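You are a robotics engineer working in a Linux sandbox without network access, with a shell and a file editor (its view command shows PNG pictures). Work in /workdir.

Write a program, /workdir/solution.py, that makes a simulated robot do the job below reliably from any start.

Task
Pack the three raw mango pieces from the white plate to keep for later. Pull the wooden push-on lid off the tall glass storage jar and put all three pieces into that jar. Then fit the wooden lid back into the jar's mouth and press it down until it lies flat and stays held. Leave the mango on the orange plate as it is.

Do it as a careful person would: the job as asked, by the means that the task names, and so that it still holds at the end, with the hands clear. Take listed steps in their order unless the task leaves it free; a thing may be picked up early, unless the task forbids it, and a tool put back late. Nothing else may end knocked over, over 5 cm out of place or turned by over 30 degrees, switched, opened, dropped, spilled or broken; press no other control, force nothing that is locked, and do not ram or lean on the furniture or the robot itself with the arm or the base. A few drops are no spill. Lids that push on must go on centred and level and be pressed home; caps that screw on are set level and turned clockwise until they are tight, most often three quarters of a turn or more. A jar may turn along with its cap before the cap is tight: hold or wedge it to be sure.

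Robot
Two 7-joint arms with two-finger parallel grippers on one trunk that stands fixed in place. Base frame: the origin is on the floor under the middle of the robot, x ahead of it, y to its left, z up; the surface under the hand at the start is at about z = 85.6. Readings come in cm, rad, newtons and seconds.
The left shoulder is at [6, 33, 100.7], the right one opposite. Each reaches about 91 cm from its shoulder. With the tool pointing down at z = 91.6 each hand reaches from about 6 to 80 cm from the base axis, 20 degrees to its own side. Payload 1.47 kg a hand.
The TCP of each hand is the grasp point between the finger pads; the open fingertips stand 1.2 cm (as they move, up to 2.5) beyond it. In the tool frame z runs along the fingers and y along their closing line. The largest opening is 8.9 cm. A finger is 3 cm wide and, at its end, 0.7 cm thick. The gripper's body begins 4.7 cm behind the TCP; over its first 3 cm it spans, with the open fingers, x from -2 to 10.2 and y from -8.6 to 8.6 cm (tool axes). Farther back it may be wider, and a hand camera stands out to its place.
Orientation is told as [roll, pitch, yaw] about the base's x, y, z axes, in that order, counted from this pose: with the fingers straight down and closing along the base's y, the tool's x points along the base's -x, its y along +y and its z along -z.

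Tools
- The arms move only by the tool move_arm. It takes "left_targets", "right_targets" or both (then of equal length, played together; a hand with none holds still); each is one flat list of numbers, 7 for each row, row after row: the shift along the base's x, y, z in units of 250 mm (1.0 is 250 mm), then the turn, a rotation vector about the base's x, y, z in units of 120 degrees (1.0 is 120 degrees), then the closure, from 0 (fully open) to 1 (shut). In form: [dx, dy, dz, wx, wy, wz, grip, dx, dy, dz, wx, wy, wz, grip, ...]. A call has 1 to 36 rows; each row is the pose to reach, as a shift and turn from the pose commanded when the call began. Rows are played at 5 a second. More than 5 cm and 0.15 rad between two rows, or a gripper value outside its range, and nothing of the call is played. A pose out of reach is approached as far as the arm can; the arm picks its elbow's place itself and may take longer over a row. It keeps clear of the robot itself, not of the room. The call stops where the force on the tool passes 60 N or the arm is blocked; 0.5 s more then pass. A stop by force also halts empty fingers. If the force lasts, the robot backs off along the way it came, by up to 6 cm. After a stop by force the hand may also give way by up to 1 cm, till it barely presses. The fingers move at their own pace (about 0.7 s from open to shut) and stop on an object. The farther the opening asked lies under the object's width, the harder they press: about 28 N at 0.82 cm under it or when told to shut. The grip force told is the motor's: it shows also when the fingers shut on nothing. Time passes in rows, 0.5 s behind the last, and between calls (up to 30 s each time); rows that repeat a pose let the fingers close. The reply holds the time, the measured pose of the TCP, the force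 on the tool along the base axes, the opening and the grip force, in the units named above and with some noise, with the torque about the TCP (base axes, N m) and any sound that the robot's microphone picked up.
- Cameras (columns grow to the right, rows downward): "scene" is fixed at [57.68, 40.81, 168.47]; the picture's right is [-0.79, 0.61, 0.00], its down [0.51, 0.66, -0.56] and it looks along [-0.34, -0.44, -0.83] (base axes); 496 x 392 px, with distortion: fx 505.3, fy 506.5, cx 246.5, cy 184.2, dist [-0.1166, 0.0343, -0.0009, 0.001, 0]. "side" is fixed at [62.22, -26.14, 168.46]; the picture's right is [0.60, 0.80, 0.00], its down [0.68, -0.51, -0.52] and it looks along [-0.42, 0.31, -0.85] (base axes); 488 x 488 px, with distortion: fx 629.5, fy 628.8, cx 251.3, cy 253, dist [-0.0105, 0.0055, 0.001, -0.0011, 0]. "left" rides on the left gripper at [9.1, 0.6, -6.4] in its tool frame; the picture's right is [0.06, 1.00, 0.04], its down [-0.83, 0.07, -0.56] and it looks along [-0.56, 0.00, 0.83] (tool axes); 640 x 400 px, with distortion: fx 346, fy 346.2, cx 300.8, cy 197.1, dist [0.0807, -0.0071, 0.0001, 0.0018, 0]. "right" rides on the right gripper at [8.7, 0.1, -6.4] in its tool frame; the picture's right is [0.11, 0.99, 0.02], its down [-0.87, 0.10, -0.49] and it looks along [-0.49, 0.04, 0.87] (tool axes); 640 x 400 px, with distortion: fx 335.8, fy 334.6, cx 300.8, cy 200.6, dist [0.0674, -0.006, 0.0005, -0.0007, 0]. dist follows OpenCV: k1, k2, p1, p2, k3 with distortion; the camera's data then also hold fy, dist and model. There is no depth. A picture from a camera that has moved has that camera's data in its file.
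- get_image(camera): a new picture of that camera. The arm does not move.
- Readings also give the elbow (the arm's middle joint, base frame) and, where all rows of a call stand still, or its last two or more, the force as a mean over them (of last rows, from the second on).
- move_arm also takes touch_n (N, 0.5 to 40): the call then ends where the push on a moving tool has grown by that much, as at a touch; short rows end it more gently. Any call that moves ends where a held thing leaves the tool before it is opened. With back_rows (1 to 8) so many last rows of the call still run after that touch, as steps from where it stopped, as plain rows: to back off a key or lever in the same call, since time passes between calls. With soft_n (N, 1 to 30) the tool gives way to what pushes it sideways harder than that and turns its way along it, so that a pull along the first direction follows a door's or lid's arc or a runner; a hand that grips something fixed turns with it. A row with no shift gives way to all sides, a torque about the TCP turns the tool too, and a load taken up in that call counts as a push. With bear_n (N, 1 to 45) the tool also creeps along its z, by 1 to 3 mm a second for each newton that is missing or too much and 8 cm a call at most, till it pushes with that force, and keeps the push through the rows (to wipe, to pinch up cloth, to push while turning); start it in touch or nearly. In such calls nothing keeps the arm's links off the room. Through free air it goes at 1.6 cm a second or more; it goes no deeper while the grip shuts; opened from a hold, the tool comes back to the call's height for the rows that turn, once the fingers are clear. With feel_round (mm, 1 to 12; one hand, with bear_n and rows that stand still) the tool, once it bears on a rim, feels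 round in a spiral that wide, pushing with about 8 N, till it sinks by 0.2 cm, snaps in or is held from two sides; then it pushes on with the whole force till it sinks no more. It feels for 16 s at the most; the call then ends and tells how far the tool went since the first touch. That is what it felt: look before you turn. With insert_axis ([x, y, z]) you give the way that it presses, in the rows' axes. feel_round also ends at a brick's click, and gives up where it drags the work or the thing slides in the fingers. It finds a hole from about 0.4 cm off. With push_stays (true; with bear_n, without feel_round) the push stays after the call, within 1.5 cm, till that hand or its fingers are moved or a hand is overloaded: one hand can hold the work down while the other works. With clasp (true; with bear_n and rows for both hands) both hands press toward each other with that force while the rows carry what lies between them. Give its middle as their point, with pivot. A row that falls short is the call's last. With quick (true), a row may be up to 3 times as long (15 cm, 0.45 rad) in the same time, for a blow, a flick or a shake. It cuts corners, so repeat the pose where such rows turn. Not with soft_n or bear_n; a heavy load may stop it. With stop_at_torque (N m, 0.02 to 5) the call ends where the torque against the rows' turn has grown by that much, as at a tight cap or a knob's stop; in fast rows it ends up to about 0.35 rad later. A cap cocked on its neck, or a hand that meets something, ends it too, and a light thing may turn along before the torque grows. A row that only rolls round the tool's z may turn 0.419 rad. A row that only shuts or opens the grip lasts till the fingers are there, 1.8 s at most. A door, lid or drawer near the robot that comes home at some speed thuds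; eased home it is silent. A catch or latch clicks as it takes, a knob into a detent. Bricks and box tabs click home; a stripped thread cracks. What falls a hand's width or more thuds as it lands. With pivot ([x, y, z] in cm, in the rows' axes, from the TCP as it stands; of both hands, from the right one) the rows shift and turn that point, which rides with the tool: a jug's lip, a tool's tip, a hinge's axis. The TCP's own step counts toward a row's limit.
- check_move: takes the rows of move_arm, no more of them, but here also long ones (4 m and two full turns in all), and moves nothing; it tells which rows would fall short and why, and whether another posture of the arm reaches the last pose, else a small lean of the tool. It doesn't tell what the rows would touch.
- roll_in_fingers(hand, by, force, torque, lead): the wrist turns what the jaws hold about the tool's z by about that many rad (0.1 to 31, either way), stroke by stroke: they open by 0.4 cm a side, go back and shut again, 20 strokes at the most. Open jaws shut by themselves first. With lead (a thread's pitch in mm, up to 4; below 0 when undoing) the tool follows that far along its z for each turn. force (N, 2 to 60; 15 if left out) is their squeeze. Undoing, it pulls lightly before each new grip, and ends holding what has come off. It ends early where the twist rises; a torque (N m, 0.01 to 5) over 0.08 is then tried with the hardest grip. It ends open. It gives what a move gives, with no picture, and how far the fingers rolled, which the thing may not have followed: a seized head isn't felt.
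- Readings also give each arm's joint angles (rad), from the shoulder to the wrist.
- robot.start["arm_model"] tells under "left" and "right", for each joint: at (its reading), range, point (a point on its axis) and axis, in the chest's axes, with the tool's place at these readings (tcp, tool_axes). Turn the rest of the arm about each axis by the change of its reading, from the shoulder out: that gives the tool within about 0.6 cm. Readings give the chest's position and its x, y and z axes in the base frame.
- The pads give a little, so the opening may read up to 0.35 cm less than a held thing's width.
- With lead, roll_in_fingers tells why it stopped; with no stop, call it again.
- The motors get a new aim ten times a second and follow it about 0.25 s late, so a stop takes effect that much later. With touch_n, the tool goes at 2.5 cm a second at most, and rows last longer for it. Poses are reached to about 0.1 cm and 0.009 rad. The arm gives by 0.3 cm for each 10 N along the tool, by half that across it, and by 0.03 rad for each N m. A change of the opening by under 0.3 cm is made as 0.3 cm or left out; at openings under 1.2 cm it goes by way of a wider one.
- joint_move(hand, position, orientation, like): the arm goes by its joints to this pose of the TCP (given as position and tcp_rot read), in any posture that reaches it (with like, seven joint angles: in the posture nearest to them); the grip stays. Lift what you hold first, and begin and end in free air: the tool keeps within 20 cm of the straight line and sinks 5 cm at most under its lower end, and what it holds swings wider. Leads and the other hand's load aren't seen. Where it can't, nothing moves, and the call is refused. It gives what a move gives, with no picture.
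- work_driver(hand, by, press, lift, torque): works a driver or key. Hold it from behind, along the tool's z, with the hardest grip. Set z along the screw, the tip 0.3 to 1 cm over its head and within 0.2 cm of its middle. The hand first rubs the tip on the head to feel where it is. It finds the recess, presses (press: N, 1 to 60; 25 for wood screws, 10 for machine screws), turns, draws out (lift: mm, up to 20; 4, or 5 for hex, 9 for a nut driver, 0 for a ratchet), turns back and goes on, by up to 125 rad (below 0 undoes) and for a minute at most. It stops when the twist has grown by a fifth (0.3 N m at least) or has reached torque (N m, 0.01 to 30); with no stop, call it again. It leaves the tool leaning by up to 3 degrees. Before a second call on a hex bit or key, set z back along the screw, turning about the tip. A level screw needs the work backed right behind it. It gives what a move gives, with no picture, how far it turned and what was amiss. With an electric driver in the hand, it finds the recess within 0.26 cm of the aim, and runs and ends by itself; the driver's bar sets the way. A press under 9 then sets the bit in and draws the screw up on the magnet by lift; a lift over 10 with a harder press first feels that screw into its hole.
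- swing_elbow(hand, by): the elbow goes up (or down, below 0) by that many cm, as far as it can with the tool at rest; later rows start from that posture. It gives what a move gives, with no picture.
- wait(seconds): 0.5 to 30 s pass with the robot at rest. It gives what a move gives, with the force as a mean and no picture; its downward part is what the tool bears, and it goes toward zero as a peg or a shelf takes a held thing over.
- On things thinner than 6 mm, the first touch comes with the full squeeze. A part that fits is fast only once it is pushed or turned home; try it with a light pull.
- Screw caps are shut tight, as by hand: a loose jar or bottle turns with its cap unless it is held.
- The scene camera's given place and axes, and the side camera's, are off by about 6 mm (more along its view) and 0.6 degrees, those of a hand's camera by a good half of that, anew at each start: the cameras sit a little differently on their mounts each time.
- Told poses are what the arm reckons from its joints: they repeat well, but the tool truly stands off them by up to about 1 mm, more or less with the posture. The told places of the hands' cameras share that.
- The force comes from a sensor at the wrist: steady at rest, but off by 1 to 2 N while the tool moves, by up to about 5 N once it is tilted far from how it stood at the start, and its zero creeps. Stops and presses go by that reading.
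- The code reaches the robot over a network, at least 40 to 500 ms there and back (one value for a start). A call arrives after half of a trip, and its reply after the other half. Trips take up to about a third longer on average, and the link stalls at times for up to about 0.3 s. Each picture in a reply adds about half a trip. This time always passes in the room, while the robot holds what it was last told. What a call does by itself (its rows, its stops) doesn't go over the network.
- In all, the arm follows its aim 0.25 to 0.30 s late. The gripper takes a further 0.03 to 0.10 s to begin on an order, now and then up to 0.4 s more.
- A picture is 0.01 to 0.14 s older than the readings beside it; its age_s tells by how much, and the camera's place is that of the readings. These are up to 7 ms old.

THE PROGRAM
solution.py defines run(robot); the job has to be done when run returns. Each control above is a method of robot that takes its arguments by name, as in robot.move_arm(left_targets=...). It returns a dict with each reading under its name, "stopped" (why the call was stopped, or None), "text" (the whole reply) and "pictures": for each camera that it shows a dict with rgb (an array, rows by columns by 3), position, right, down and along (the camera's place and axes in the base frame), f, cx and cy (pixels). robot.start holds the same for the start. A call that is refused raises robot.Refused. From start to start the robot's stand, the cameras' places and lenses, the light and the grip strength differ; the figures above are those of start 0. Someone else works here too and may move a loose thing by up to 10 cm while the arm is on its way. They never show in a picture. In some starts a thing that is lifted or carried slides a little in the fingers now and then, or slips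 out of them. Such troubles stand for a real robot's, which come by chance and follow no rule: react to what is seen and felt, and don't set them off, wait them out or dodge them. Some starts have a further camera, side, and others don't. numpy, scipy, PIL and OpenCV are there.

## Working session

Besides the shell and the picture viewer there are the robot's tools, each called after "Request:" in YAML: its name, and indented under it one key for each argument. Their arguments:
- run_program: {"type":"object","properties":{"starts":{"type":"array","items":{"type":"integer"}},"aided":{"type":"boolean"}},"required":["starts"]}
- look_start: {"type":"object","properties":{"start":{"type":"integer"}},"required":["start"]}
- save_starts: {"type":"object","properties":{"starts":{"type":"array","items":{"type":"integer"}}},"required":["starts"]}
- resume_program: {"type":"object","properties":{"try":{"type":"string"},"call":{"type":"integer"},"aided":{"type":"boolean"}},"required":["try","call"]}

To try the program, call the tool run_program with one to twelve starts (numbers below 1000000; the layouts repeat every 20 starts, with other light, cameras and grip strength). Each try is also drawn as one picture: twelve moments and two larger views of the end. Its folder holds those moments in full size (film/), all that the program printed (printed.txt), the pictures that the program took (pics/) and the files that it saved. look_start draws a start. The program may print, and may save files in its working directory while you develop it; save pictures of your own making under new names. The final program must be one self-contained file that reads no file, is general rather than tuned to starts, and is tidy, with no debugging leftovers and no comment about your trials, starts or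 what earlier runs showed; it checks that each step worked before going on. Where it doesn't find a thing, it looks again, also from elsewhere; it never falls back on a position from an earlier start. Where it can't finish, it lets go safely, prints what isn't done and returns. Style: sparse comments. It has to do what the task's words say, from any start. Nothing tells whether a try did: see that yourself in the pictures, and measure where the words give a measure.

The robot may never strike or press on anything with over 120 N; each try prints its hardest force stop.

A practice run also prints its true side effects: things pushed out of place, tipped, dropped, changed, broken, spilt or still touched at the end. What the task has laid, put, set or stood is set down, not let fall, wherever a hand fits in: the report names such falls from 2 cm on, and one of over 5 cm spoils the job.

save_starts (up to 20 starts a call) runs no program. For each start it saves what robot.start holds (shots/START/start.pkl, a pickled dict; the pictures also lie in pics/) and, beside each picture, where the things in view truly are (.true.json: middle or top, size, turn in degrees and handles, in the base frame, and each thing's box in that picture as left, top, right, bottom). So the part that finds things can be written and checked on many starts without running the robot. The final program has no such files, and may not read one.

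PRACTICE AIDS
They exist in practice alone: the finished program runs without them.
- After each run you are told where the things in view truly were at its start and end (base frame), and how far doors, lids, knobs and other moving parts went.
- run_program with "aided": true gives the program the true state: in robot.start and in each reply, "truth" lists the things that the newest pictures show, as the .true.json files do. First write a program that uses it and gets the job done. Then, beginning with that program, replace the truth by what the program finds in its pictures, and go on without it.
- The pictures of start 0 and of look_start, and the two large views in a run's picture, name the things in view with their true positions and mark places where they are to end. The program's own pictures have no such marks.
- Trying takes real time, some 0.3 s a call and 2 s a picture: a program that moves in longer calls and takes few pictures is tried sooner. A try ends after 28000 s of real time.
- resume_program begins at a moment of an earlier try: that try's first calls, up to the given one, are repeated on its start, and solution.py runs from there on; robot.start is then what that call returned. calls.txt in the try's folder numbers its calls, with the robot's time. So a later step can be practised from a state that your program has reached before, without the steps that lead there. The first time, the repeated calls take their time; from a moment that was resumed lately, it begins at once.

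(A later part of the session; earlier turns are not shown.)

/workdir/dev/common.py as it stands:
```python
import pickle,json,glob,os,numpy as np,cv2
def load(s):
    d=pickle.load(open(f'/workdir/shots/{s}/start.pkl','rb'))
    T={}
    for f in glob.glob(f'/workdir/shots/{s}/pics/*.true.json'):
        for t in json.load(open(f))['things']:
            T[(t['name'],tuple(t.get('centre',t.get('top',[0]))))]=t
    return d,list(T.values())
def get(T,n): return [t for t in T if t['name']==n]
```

View /tmp/m_right0.png

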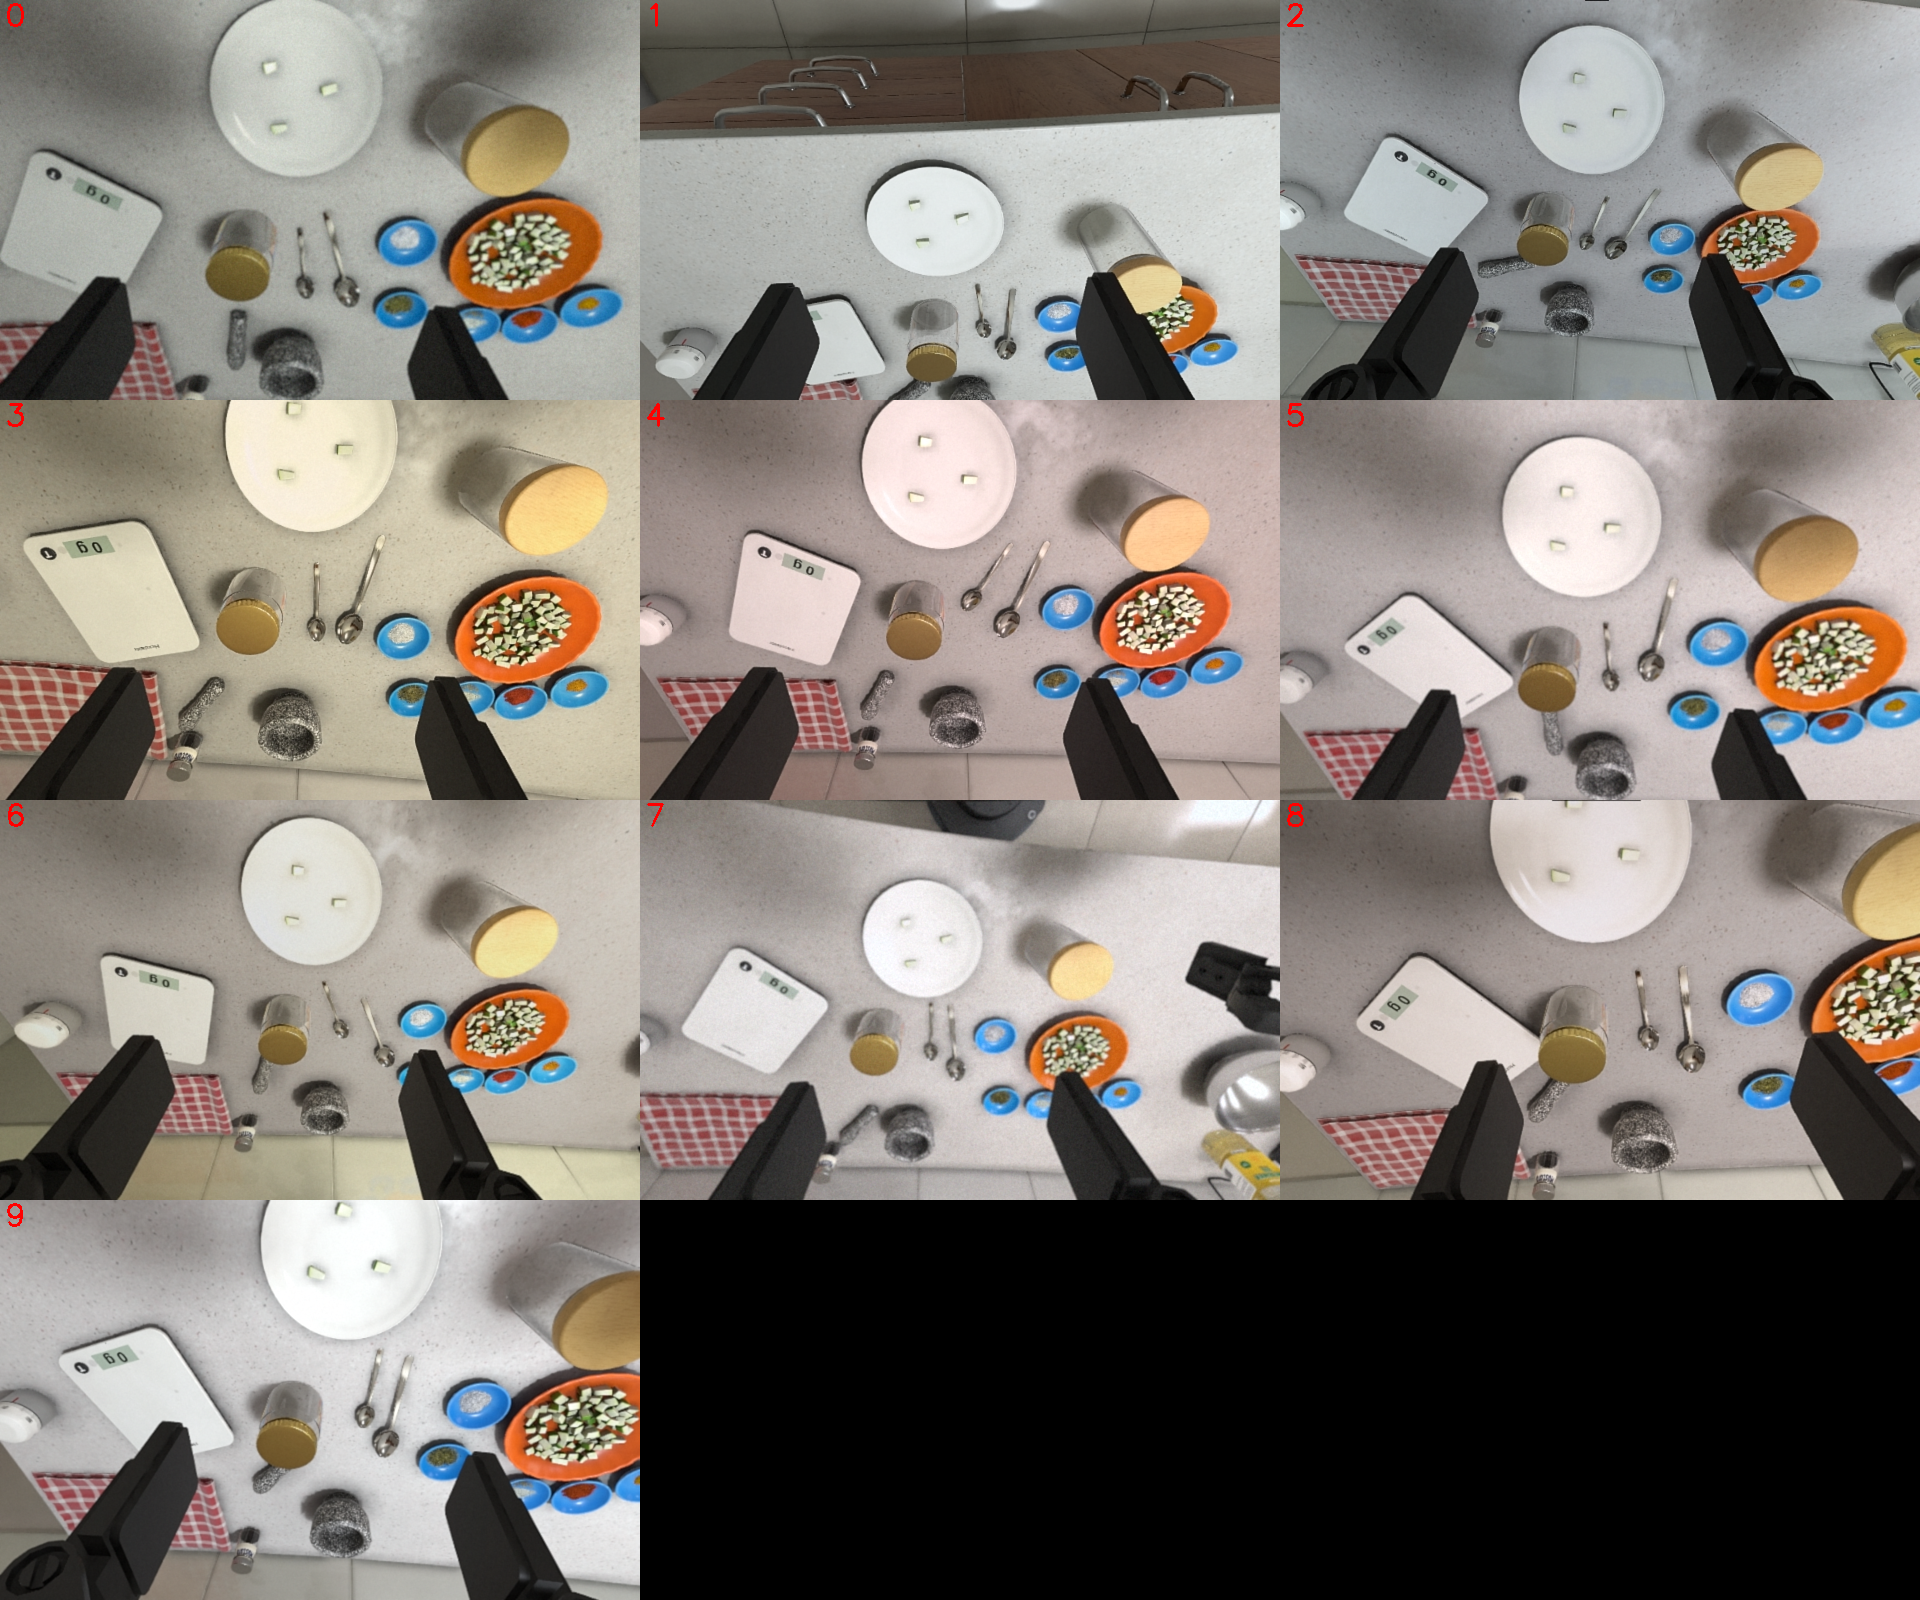

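View /tmp/m_left1.png

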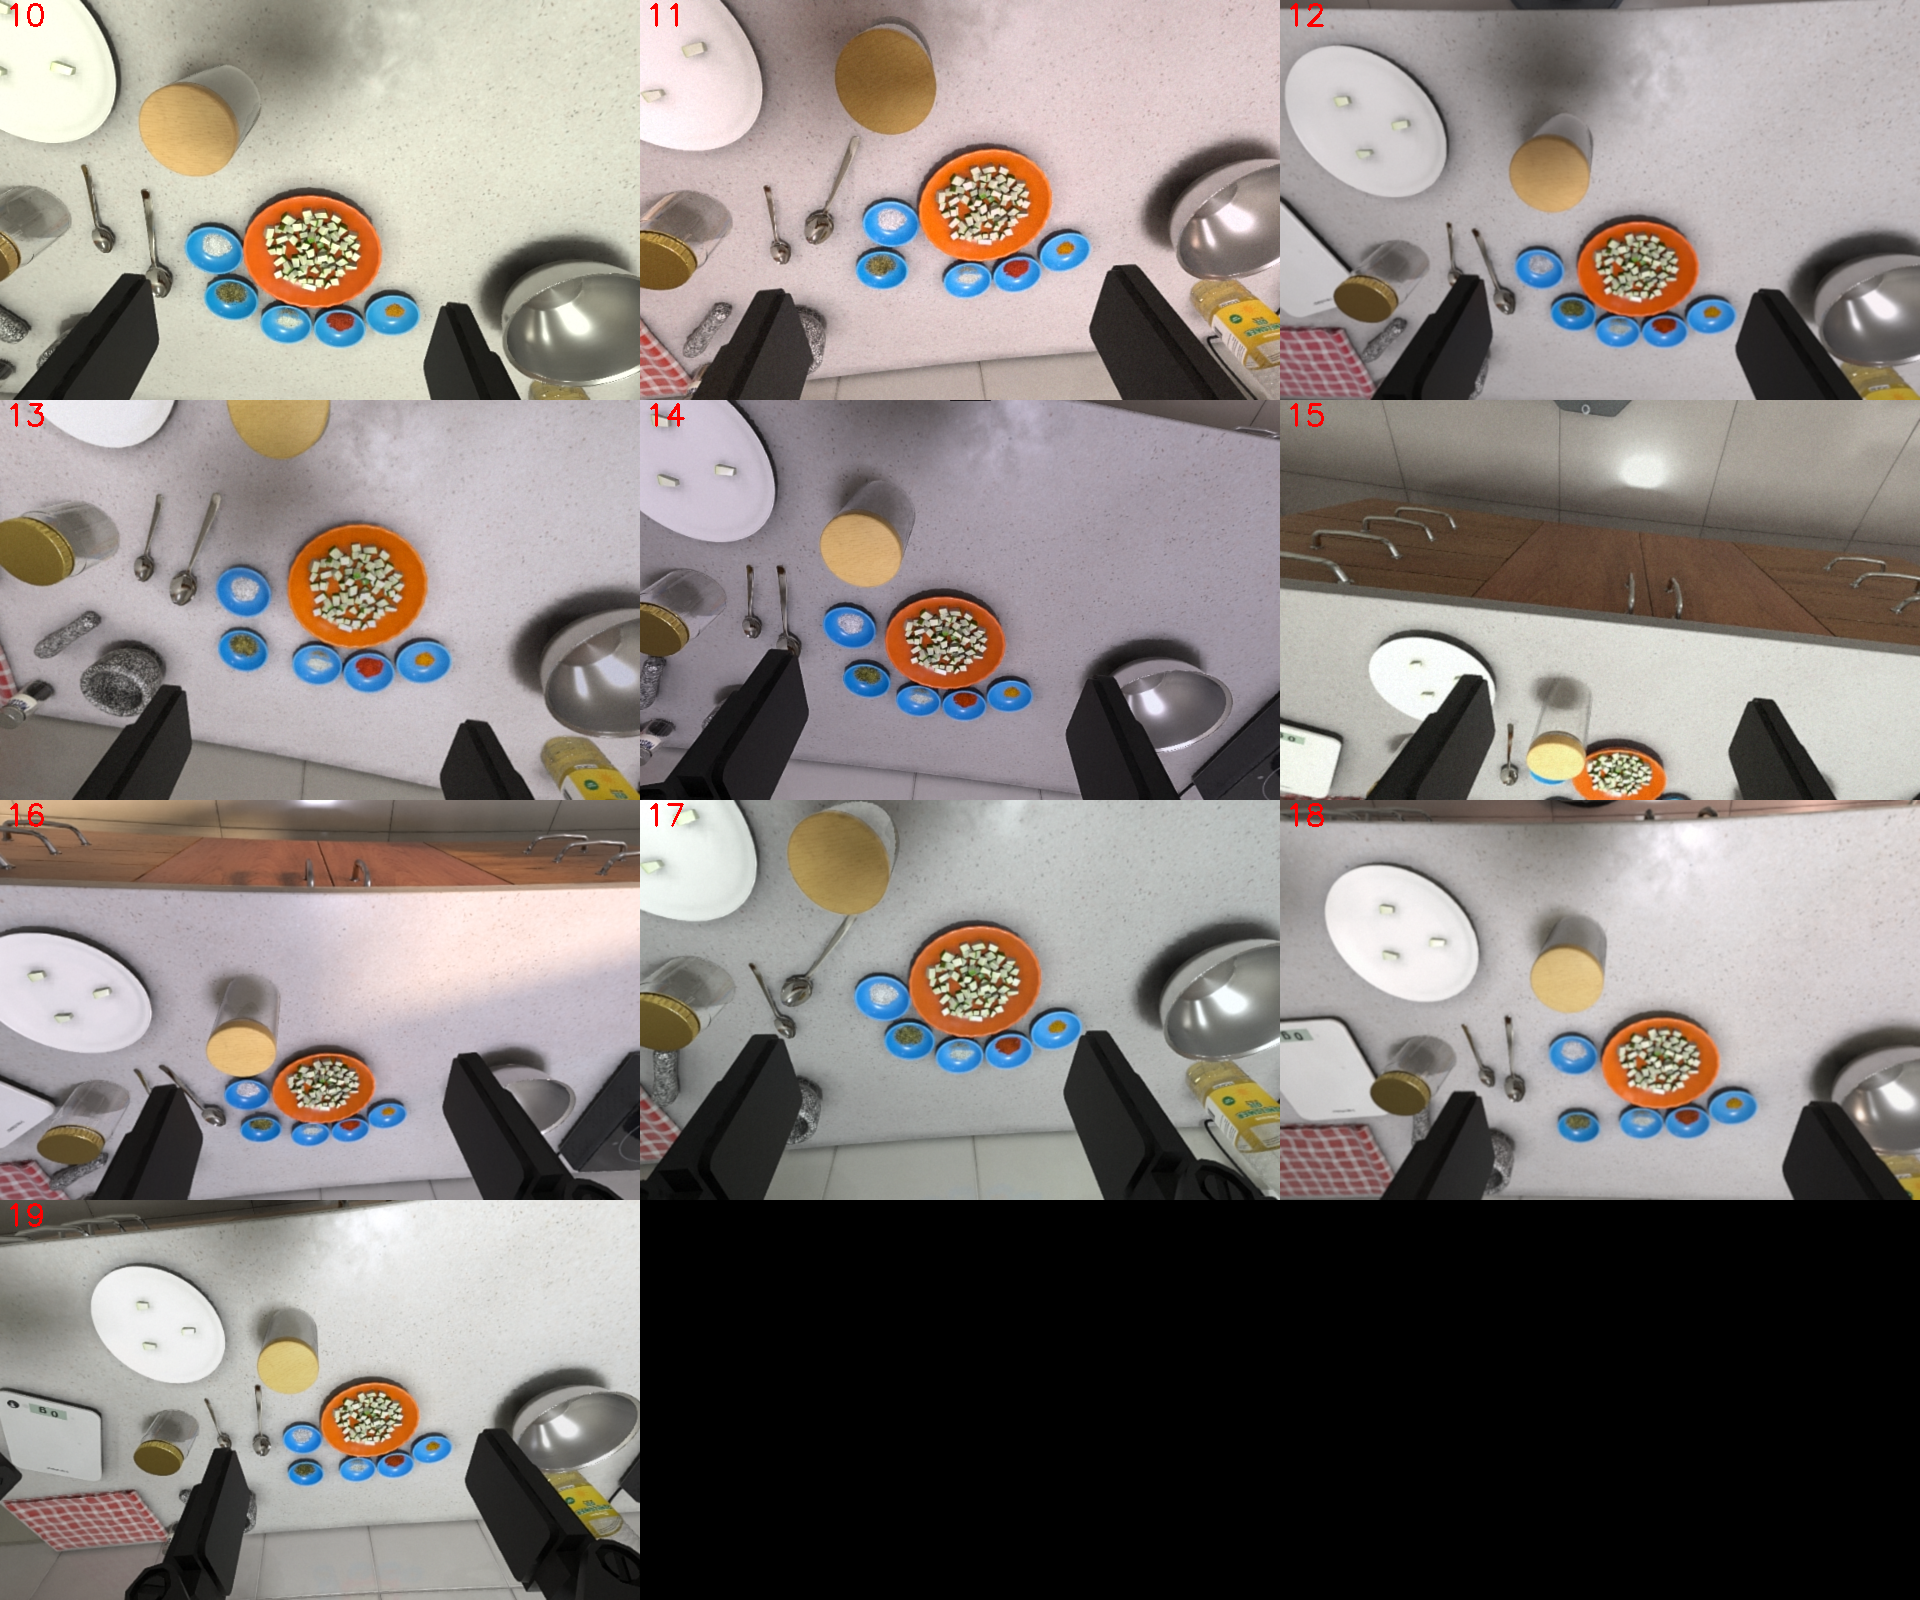

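Request:
save_starts:
  starts: [20,21,35,36,55,75,41,56,133,1015,2001,3016,4013,5011,6008,7007,8002,9014,10015,11003]

```text
shots/20: start.pkl, pics/000_scene.true.json, pics/000_right.true.json, pics/000_left.true.json, pics/000_side.true.json
shots/21: start.pkl, pics/000_scene.true.json, pics/000_right.true.json, pics/000_left.true.json, pics/000_side.true.json
shots/35: start.pkl, pics/000_scene.true.json, pics/000_right.true.json, pics/000_left.true.json, pics/000_side.true.json
shots/36: start.pkl, pics/000_scene.true.json, pics/000_right.true.json, pics/000_left.true.json, pics/000_side.true.json
shots/55: start.pkl, pics/000_scene.true.json, pics/000_right.true.json, pics/000_left.true.json, pics/000_side.true.json
shots/75: start.pkl, pics/000_scene.true.json, pics/000_right.true.json, pics/000_left.true.json, pics/000_side.true.json
shots/41: start.pkl, pics/000_scene.true.json, pics/000_right.true.json, pics/000_left.true.json, pics/000_side.true.json
shots/56: start.pkl, pics/000_scene.true.json, pics/000_right.true.json, pics/000_left.true.json, pics/000_side.true.json
shots/133: start.pkl, pics/000_scene.true.json, pics/000_right.true.json, pics/000_left.true.json, pics/000_side.true.json
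shots/1015: start.pkl, pics/000_scene.true.json, pics/000_right.true.json, pics/000_left.true.json, pics/000_side.true.json
shots/2001: start.pkl, pics/000_scene.true.json, pics/000_right.true.json, pics/000_left.true.json, pics/000_side.true.json
shots/3016: start.pkl, pics/000_scene.true.json, pics/000_right.true.json, pics/000_left.true.json, pics/000_side.true.json
shots/4013: start.pkl, pics/000_scene.true.json, pics/000_right.true.json, pics/000_left.true.json, pics/000_side.true.json
shots/5011: start.pkl, pics/000_scene.true.json, pics/000_right.true.json, pics/000_left.true.json, pics/000_side.true.json
shots/6008: start.pkl, pics/000_scene.true.json, pics/000_right.true.json, pics/000_left.true.json, pics/000_side.true.json
shots/7007: start.pkl, pics/000_scene.true.json, pics/000_right.true.json, pics/000_left.true.json, pics/000_side.true.json
shots/8002: start.pkl, pics/000_scene.true.json, pics/000_right.true.json, pics/000_left.true.json, pics/000_side.true.json
shots/9014: start.pkl, pics/000_scene.true.json, pics/000_right.true.json, pics/000_left.true.json, pics/000_side.true.json
shots/10015: start.pkl, pics/000_scene.true.json, pics/000_right.true.json, pics/000_left.true.json, pics/000_side.true.json
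shots/11003: start.pkl, pics/000_scene.true.json, pics/000_right.true.json, pics/000_left.true.json, pics/000_side.true.json
```

```bash
cd /workdir/dev; python3 -c "
from common import *
for s in [15,20, 21, 35, 36, 55, 75, 41, 56, 133, 1015, 2001, 3016, 4013, 5011, 6008, 7007, 8002, 9014, 10015, 11003]:
    d,T=load(s)
    o=[]
    for n in ['glass storage jar','lid','side plate']:
        for t in get(T,n): o.append((t['centre'],t['size']))
    print(s,len(d['pictures']),*o, get(T,'raw mango piece')[0]['size'])
print()
for s in range(0,20,2):
    d,T=load(s)
    for h in ['left','right']:
        p=d['pictures'][h]; print(h,np.round(p['position']-d[h+'_position'],1),np.round(p['along'],2),p['f'],p['rgb'].shape[:2],end=' | ')
    print()
"
```

```text
15 4 ([69.9, 6.4, 92.3], [8.5, 8.5, 11.4]) ([69.9, 6.4, 98.3], [8.5, 8.5, 2.5]) [2.1, 1.0, 1.4]
20 4 ([39.0, 11.0, 91.3], [8.5, 8.5, 11.4]) ([39.0, 11.0, 97.3], [8.5, 8.5, 2.5]) ([38.5, -9.4, 86.6], [20.0, 19.7, 2.0]) [2.1, 1.0, 1.4]
21 4 ([58.2, 4.7, 91.1], [8.5, 8.5, 11.4]) ([58.2, 4.7, 97.1], [8.5, 8.5, 2.5]) ([56.1, -21.1, 86.4], [20.0, 19.7, 2.0]) [2.1, 1.0, 1.4]
35 4 ([69.9, 6.4, 92.3], [8.5, 8.5, 11.4]) ([69.9, 6.4, 98.3], [8.5, 8.5, 2.5]) [2.1, 1.0, 1.4]
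36 4 ([53.1, 8.5, 92.0], [8.5, 8.5, 11.4]) ([53.1, 8.5, 98.0], [8.5, 8.5, 2.5]) ([49.8, -15.6, 87.3], [20.0, 19.7, 2.0]) [2.1, 1.0, 1.4]
55 4 ([69.9, 6.4, 92.3], [8.5, 8.5, 11.4]) ([69.9, 6.4, 98.3], [8.5, 8.5, 2.5]) [2.1, 1.0, 1.4]
75 4 ([69.9, 6.4, 92.3], [8.5, 8.5, 11.4]) ([69.9, 6.4, 98.3], [8.5, 8.5, 2.5]) [2.1, 1.0, 1.4]
41 4 ([58.2, 4.7, 91.1], [8.5, 8.5, 11.4]) ([58.2, 4.7, 97.1], [8.5, 8.5, 2.5]) ([56.1, -21.1, 86.4], [20.0, 19.7, 2.0]) [2.1, 1.0, 1.4]
56 4 ([53.1, 8.5, 92.0], [8.5, 8.5, 11.4]) ([53.1, 8.5, 98.0], [8.5, 8.5, 2.5]) ([49.8, -15.6, 87.3], [20.0, 19.7, 2.0]) [2.1, 1.0, 1.4]
133 4 ([35.2, -3.4, 92.6], [8.5, 8.5, 11.4]) ([35.2, -3.4, 98.6], [8.5, 8.5, 2.5]) [2.1, 1.0, 1.4]
1015 4 ([69.9, 6.4, 92.3], [8.5, 8.5, 11.4]) ([69.9, 6.4, 98.3], [8.5, 8.5, 2.5]) [2.1, 1.0, 1.4]
2001 4 ([58.2, 4.7, 91.1], [8.5, 8.5, 11.4]) ([58.2, 4.7, 97.1], [8.5, 8.5, 2.5]) ([56.1, -21.1, 86.4], [20.0, 19.7, 2.0]) [2.1, 1.0, 1.4]
3016 4 ([53.1, 8.5, 92.0], [8.5, 8.5, 11.4]) ([53.1, 8.5, 98.0], [8.5, 8.5, 2.5]) ([49.8, -15.6, 87.3], [20.0, 19.7, 2.0]) [2.1, 1.0, 1.4]
4013 4 ([35.2, -3.4, 92.6], [8.5, 8.5, 11.4]) ([35.2, -3.4, 98.6], [8.5, 8.5, 2.5]) [2.1, 1.0, 1.4]
5011 4 ([35.0, 11.7, 91.2], [8.5, 8.5, 11.4]) ([35.0, 11.7, 97.2], [8.5, 8.5, 2.5]) [2.1, 1.0, 1.4]
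6008 4 ([36.6, 2.6, 90.8], [8.5, 8.5, 11.4]) ([36.6, 2.6, 96.8], [8.5, 8.5, 2.5]) ([33.3, -21.5, 86.1], [20.0, 19.7, 2.0]) [2.1, 1.0, 1.4]
7007 4 ([39.5, -0.9, 91.5], [8.5, 8.5, 11.4]) ([39.5, -0.9, 97.5], [8.5, 8.5, 2.5]) [2.1, 1.0, 1.4]
8002 4 ([40.6, -0.9, 92.5], [8.5, 8.5, 11.4]) ([40.6, -0.9, 98.5], [8.5, 8.5, 2.5]) ([36.4, -22.7, 87.8], [20.0, 19.7, 2.0]) [2.1, 1.0, 1.4]
9014 4 ([39.3, -1.8, 91.3], [8.5, 8.5, 11.4]) ([39.3, -1.8, 97.3], [8.5, 8.5, 2.5]) ([35.3, -24.6, 86.6], [20.0, 19.7, 2.0]) [2.1, 1.0, 1.4]
10015 4 ([69.9, 6.4, 92.3], [8.5, 8.5, 11.4]) [2.1, 1.0, 1.4]
11003 4 ([36.3, 7.1, 92.5], [8.5, 8.5, 11.4]) ([36.3, 7.1, 98.5], [8.5, 8.5, 2.5]) ([32.6, -16.1, 87.8], [20.0, 19.7, 2.0]) [2.1, 1.0, 1.4]

left [-9.   0.6  6.4] [ 0.56  0.   -0.83] 346.0 (400, 640) | right [-8.6  0.1  6.5] [ 0.48  0.04 -0.87] 335.8 (400, 640) | 
left [-8.3 -0.2  6.4] [ 0.46 -0.02 -0.89] 325.6 (400, 640) | right [-9.2  0.5  6.3] [ 0.58 -0.02 -0.81] 277.2 (400, 640) | 
left [-9.  -0.1  6.4] [ 0.57 -0.01 -0.82] 288.2 (400, 640) | right [-9.2  0.2  6.6] [ 0.55  0.03 -0.84] 337.8 (400, 640) | 
left [-9.2 -0.5  6.5] [ 0.51 -0.01 -0.86] 358.1 (400, 640) | right [-8.6  0.2  6.7] [ 0.58  0.05 -0.81] 286.1 (400, 640) | 
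left [-8.8  0.1  6.3] [ 0.58 -0.05 -0.82] 333.2 (400, 640) | right [-8.3 -0.5  6.3] [ 0.58 -0.07 -0.81] 342.0 (400, 640) | 
left [-8.9  0.5  6.9] [ 0.46  0.01 -0.89] 347.1 (400, 640) | right [-8.5 -0.1  6.5] [ 0.47  0.01 -0.88] 330.8 (400, 640) | 
left [-8.2 -0.6  6.3] [ 0.45 -0.04 -0.89] 296.3 (400, 640) | right [-8.4  0.4  6.4] [ 0.53  0.07 -0.84] 289.2 (400, 640) | 
left [-8.7 -0.   6.5] [ 0.56  0.03 -0.83] 346.1 (400, 640) | right [-8.6 -0.5  6.3] [ 0.5   0.02 -0.86] 309.2 (400, 640) | 
left [-9.1  0.2  6.3] [ 0.57  0.04 -0.82] 311.8 (400, 640) | right [-8.8 -0.2  7. ] [ 0.56  0.05 -0.83] 283.8 (400, 640) | 
left [-8.9 -0.3  6.3] [ 0.49 -0.04 -0.87] 336.3 (400, 640) | right [-8.8 -0.4  6.5] [ 0.52 -0.   -0.85] 302.6 (400, 640) | 
```

```bash
cd /workdir; cat > dev/lib0.py <<'E'
import pickle
import numpy as np
from scipy.spatial.transform import Rotation as Rot
R0 = np.diag([-1., 1., -1.])
Z = np.array([0,0,1.])
def down(yaw): return Rot.from_euler('z', yaw, degrees=True).as_matrix() @ R0
def level(az, dip=0): return Rot.from_euler('yz', [90-dip, az+180], degrees=True).as_matrix() @ R0
def unit(az): return np.array([np.cos(np.radians(az)), np.sin(np.radians(az)), 0])
class B:
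    def __init__(s, robot):
        s.robot=robot; s.r=robot.start; s.grip={h:float(np.clip(1-s.r[h+'_width']/8.9,0,1)) if s.r[h+'_gripper_force']<5 else 1. for h in('left','right')}; s.n=0
    def pos(s,h): return np.array(s.r[h+'_position'],float)
    def rot(s,h): return Rot.from_euler('xyz', s.r[h+'_tcp_rot']).as_matrix() @ R0
    def show(s,h,tag=''):
        r=s.r
        print(tag,h,'t',r['t'],r[h+'_position'],r[h+'_tcp_rot'],'F',r[h+'_contact_force'],'M',r[h+'_moment'],'w',r[h+'_width'],r[h+'_gripper_force'],'stop',r['stopped'],list(r.get('pictures',{})))
    def go(s,h,p=None,R=None,grip=None,step=4.,hold=0,tag='',**kw):
        d=np.zeros(3) if p is None else np.array(p)-s.pos(h)
        w=np.zeros(3) if R is None else Rot.from_matrix(R@s.rot(h).T).as_rotvec()
        if grip is not None: s.grip[h]=grip
        n=min(36-hold,max(1,int(np.ceil(max(np.linalg.norm(d)/step,np.linalg.norm(w)/.14)))))
        rows=[[*(d*k/n/25),*(w*k/n/np.radians(120)),s.grip[h]] for k in list(range(1,n+1))+[n]*hold]
        s.r=s.robot.move_arm(**{h+'_targets':[float(v) for r in rows for v in r]},**kw)
        s.show(h,tag); return s.r
    def by(s,h,d,**kw): return s.go(h,s.pos(h)+d,**kw)
    def pic(s,cam,tag):
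        r=s.robot.get_image(camera=cam)
        pickle.dump((dict(r),dict(s.r)),open(f'p{s.n:02d}_{tag}_{cam}.pkl','wb')); s.n+=1
        return r
E
cat dev/lib0.py > solution.py; cat >> solution.py <<'E'
def run(robot):
    b=B(robot); T=robot.start['truth']
    g=lambda n:[t for t in T if t['name']==n]
    jar=np.array(g('glass storage jar')[0]['centre']); z0=g('glass storage jar')[0]['foot_top_z'][0]; top=g('lid')[0]['foot_top_z'][1]
    plate=np.array(g('side plate')[0]['centre'])
    pcs=[t for t in g('raw mango piece') if np.linalg.norm(t['centre']-plate)<10]
    at=lambda p,z:np.array([p[0],p[1],z])
    az=-75; d=unit(az)
    b.go('left',at(jar-18*d,z0+28),down(az+180))
    print(b.r['text']); print(list(b.r))
    b.go('left',at(jar-12*d,z0+22),level(az)); print(b.r['left_joint angles'],b.r['left_elbow'])
    b.go('left',at(jar-10*d,z0+7.5),level(az),step=2); print(b.r['left_joint angles'],b.r['left_elbow'])
    r=b.pic('left','pre'); print(r['text'],list(r)); b.pic('scene','pre')
    b.go('right',at(jar,top+14),down(0)); b.pic('right','cal')
    b.go('right',at(jar,top+5),down(-85)); b.pic('right','cal')
    b.go('right',at(jar,top+14),down(-170)); b.pic('right','cal')
    b.go('right',at(jar,top+5),down(az-180)); b.pic('right','cal'); print(b.r['right_joint angles'])
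    b.go('left',at(jar-.2*d,z0+7.5),level(az),step=1,touch_n=8)
    b.go('left',grip=1,hold=2)
    b.pic('right','held'); b.pic('side','held'); b.pic('scene','held'); b.pic('left','held')
    b.go('right',at(jar,top+2),down(az-180),hold=1)
    b.go('right',at(jar,top-.1),down(az-180),step=.3,touch_n=5)
    b.go('right',grip=1,hold=2)
    b.pic('right','grip'); b.pic('side','grip')
    for i in range(10): b.by('right',.2*Z,hold=1,tag='pull')
    print(b.r['text'])
    b.by('right',6*Z); b.pic('right','up'); b.pic('left','up')
    park=plate+[-2,-18,0]
    b.go('right',at(park,top+6),down(-120))
    b.go('right',at(park,z0+4))
    b.go('right',at(park,z0+1.5),step=.3,touch_n=3)
    b.go('right',grip=0,hold=1)
    b.by('right',5*Z); b.pic('right','park')
    b.go('right',at(park,z0+22))
    b.go('right',at(plate,z0+20),down(0)); b.pic('right','plate')
    b.go('right',at(plate,z0+10),down(0)); b.pic('right','plate')
    for t,depth in zip(pcs,[-4,-2,1]):
        c=np.array(t['centre'])
        b.go('right',at(c,z0+20),down(t['yaw']),grip=.65)
        b.go('right',at(c,z0+7)); b.pic('right','piece')
        b.go('right',at(c,z0+2),step=.3,touch_n=3)
        b.by('right',.35*Z)
        b.go('right',grip=1-(t['size'][1]-.3)/8.9,hold=3)
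        b.go('right',at(c,z0+20)); b.pic('right','got')
        b.go('right',at(jar,z0+20),down(-170))
        b.go('right',at(jar,z0+20),down(az-180)); b.pic('right','over')
        b.go('right',at(jar,z0+11.4+2))
        b.go('right',at(jar,z0+11.4+depth),step=.3,touch_n=3)
        b.pic('right','in'); b.pic('left','in')
        b.by('right',.5*Z)
        b.go('right',grip=1-(t['size'][1]+.5)/8.9,hold=3); print(b.r['text'])
        b.go('right',at(jar,z0+20)); b.pic('right','out')
        b.go('right',at(c,z0+20),down(-170))
E
```

```text
(no output)
```

Request:
run_program:
  starts: [0]
  aided: true

```text
start 0: the program ran to its end; ended at 157 s after 108 calls; force stops 0; side effects: store jar is still touched; picture: runs/003_start0/film.png
truly, at the start (base frame, cm): glass storage jar middle [39.0, 11.0, 91.3], turned -77.0 degrees; raw mango piece middle [37.0, -5.6, 87.0], turned -69.0 degrees; raw mango piece middle [42.3, -11.1, 86.8], turned -69.0 degrees; raw mango piece middle [35.4, -12.7, 86.8], turned -69.0 degrees; lid middle [39.0, 11.0, 97.3], turned -77.0 degrees; pickle jar lid middle [59.6, -14.5, 95.2], turned -114.0 degrees; side plate middle [38.5, -9.4, 86.6], turned -69.0 degrees; raw mango piece middle [52.3, 24.3, 87.5], turned 97.0 degrees; raw mango piece middle [51.6, 23.2, 86.7], turned -68.0 degrees; raw mango piece middle [51.3, 25.2, 86.7], turned 117.0 degrees; raw mango piece middle [53.7, 22.3, 87.4], turned 113.0 degrees; raw mango piece middle [53.3, 20.8, 86.7], turned -118.0 degrees; raw mango piece middle [54.6, 20.5, 87.3], turned -149.0 degrees; raw mango piece middle [52.6, 23.7, 86.5], turned -64.0 degrees; raw mango piece middle [51.4, 27.2, 86.6], turned 67.0 degrees; raw mango piece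 middle [53.4, 26.0, 87.3], turned -13.0 degrees
truly, at the end (base frame, cm): glass storage jar middle [39.0, 11.0, 91.3], turned -76.0 degrees; raw mango piece middle [36.5, 12.0, 86.6], turned 102.0 degrees; raw mango piece middle [38.5, 11.7, 86.7], turned 59.0 degrees; raw mango piece middle [41.8, 11.8, 86.7], turned 56.0 degrees; raw mango piece middle [53.3, 20.8, 86.7], turned -118.0 degrees; raw mango piece middle [51.6, 23.2, 86.7], turned -68.0 degrees; raw mango piece middle [54.6, 20.5, 87.3], turned -149.0 degrees; raw mango piece middle [53.7, 22.3, 87.4], turned 113.0 degrees; raw mango piece middle [55.3, 19.6, 86.5], turned 11.0 degrees; raw mango piece middle [52.3, 24.3, 87.5], turned 97.0 degrees; raw mango piece middle [52.6, 23.7, 86.5], turned -64.0 degrees; raw mango piece middle [56.0, 18.4, 86.8], turned -5.0 degrees; raw mango piece middle [51.3, 25.2, 86.7], turned 117.0 degrees; side plate middle [38.5, -9.2, 86.6], turned -69.0 degrees; raw mango piece middle [53.9, 22.7, 86.5], turned -121.0 degrees; raw mango piece middle [54.8, 21.5, 86.6], turned 87.0 degrees
truly, parts that move: kitchen scale tare button slides from 0 (shut) to 2 (open) mm: -0 at the start, -0 to -0 on the way, -0 at the end
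] M [0.02, 0.02, 0.0] w 3.07 0.1 stop None []
 right t 135.1 [35.52, -12.64, 88.7] [0.002, 0.005, -1.212] F [0.0, 0.0, 0.6] M [0.02, 0.02, 0.0] w 3.12 0.1 stop stopped in row 15 (right hand): the force on the tool changed by as much as was asked; the commanded pose now lies on the row's line, as far along as the tool got []
 right t 136.0 [35.48, -12.68, 89.07] [0.002, 0.007, -1.211] F [0.1, 0.1, 0.3] M [-0.01, 0.01, 0.0] w 3.12 0.0 stop None []
 right t 137.6 [35.48, -12.68, 89.08] [0.002, 0.007, -1.211] F [0.2, -0.1, 0.2] M [0.01, 0.03, 0.01] w 1.2 8.5 stop None []
 right t 140.0 [35.36, -12.69, 105.51] [0.002, 0.005, -1.213] F [0.1, -0.2, 0.3] M [0.03, 0.01, -0.01] w 1.2 8.5 stop None []
 right t 143.6 [39.07, 11.01, 105.59] [-0.002, -0.004, -2.965] F [0.2, 0.5, 0.2] M [-0.05, 0.02, 0.01] w 1.2 8.4 stop None []
 right t 146.4 [39.02, 11.0, 105.67] [0.0, 0.003, 1.833] F [0.2, 0.0, 0.2] M [0.0, 0.02, 0.0] w 1.17 8.3 stop None []
 right t 148.4 [38.92, 10.98, 98.98] [0.0, 0.004, 1.836] F [0.0, 0.0, 0.4] M [0.0, 0.0, 0.0] w 1.17 8.7 stop None []
 right t 149.8 [39.01, 10.97, 98.0] [0.002, 0.004, 1.836] F [0.1, 0.0, 0.3] M [0.01, 0.01, 0.01] w 1.17 8.4 stop None []
 right t 151.0 [39.03, 11.0, 98.58] [0.0, 0.002, 1.836] F [0.0, 0.0, 0.2] M [0.0, 0.0, 0.0] w 1.17 7.9 stop None []
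 right t 152.6 [39.01, 11.0, 98.49] [0.0, 0.002, 1.836] F [0.2, -0.2, 0.2] M [0.01, 0.02, 0.01] w 1.72 0.1 stop None []
t: 152.6
left_position: [38.96, 11.22, 93.16]
left_tcp_rot: [-1.288, 1.571, 0.543]
left_contact_force: [-0.3, 1.0, 0.8]
left_mean force: [-0.21, 0.45, -0.08]
left_moment: [0.04, 0.08, -0.08]
left_width: 8.32
left_gripper_force: 26.9
left_joint angles: [1.513, -0.866, -1.581, 2.789, 1.454, 0.695, -2.834]
left_elbow: [9.89, 55.6, 119.6]
right_position: [39.01, 11.0, 98.49]
right_tcp_rot: [0.0, 0.002, 1.836]
right_contact_force: [0.2, -0.2, 0.2]
right_mean force: [0.08, -0.09, 0.14]
right_moment: [0.01, 0.02, 0.01]
right_width: 1.72
right_gripper_force: 0.1
right_joint angles: [1.957, 0.778, -1.466, 1.611, 0.777, 1.47, 1.738]
right_elbow: [2.91, -11.59, 121.19]
right joints allow a turn about the tool's z of: [1.396, -5.236]
chest position: [0.01, -0.01, 100.7]
chest axes: [[1.0, 0.0, 0.0], [0.0, 1.0, 0.0], [0.0, 0.0, 1.0]]
 right t 153.8 [38.99, 10.98, 105.67] [0.0, 0.002, 1.836] F [0.0, -0.1, 0.3] M [0.01, 0.0, 0.0] w 1.72 0.0 stop None []
 right t 156.8 [35.36, -12.72, 105.52] [-0.002, -0.003, -2.972] F [0.1, 0.1, 0.3] M [-0.02, 0.01, -0.01] w 1.72 0.1 stop None []
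```

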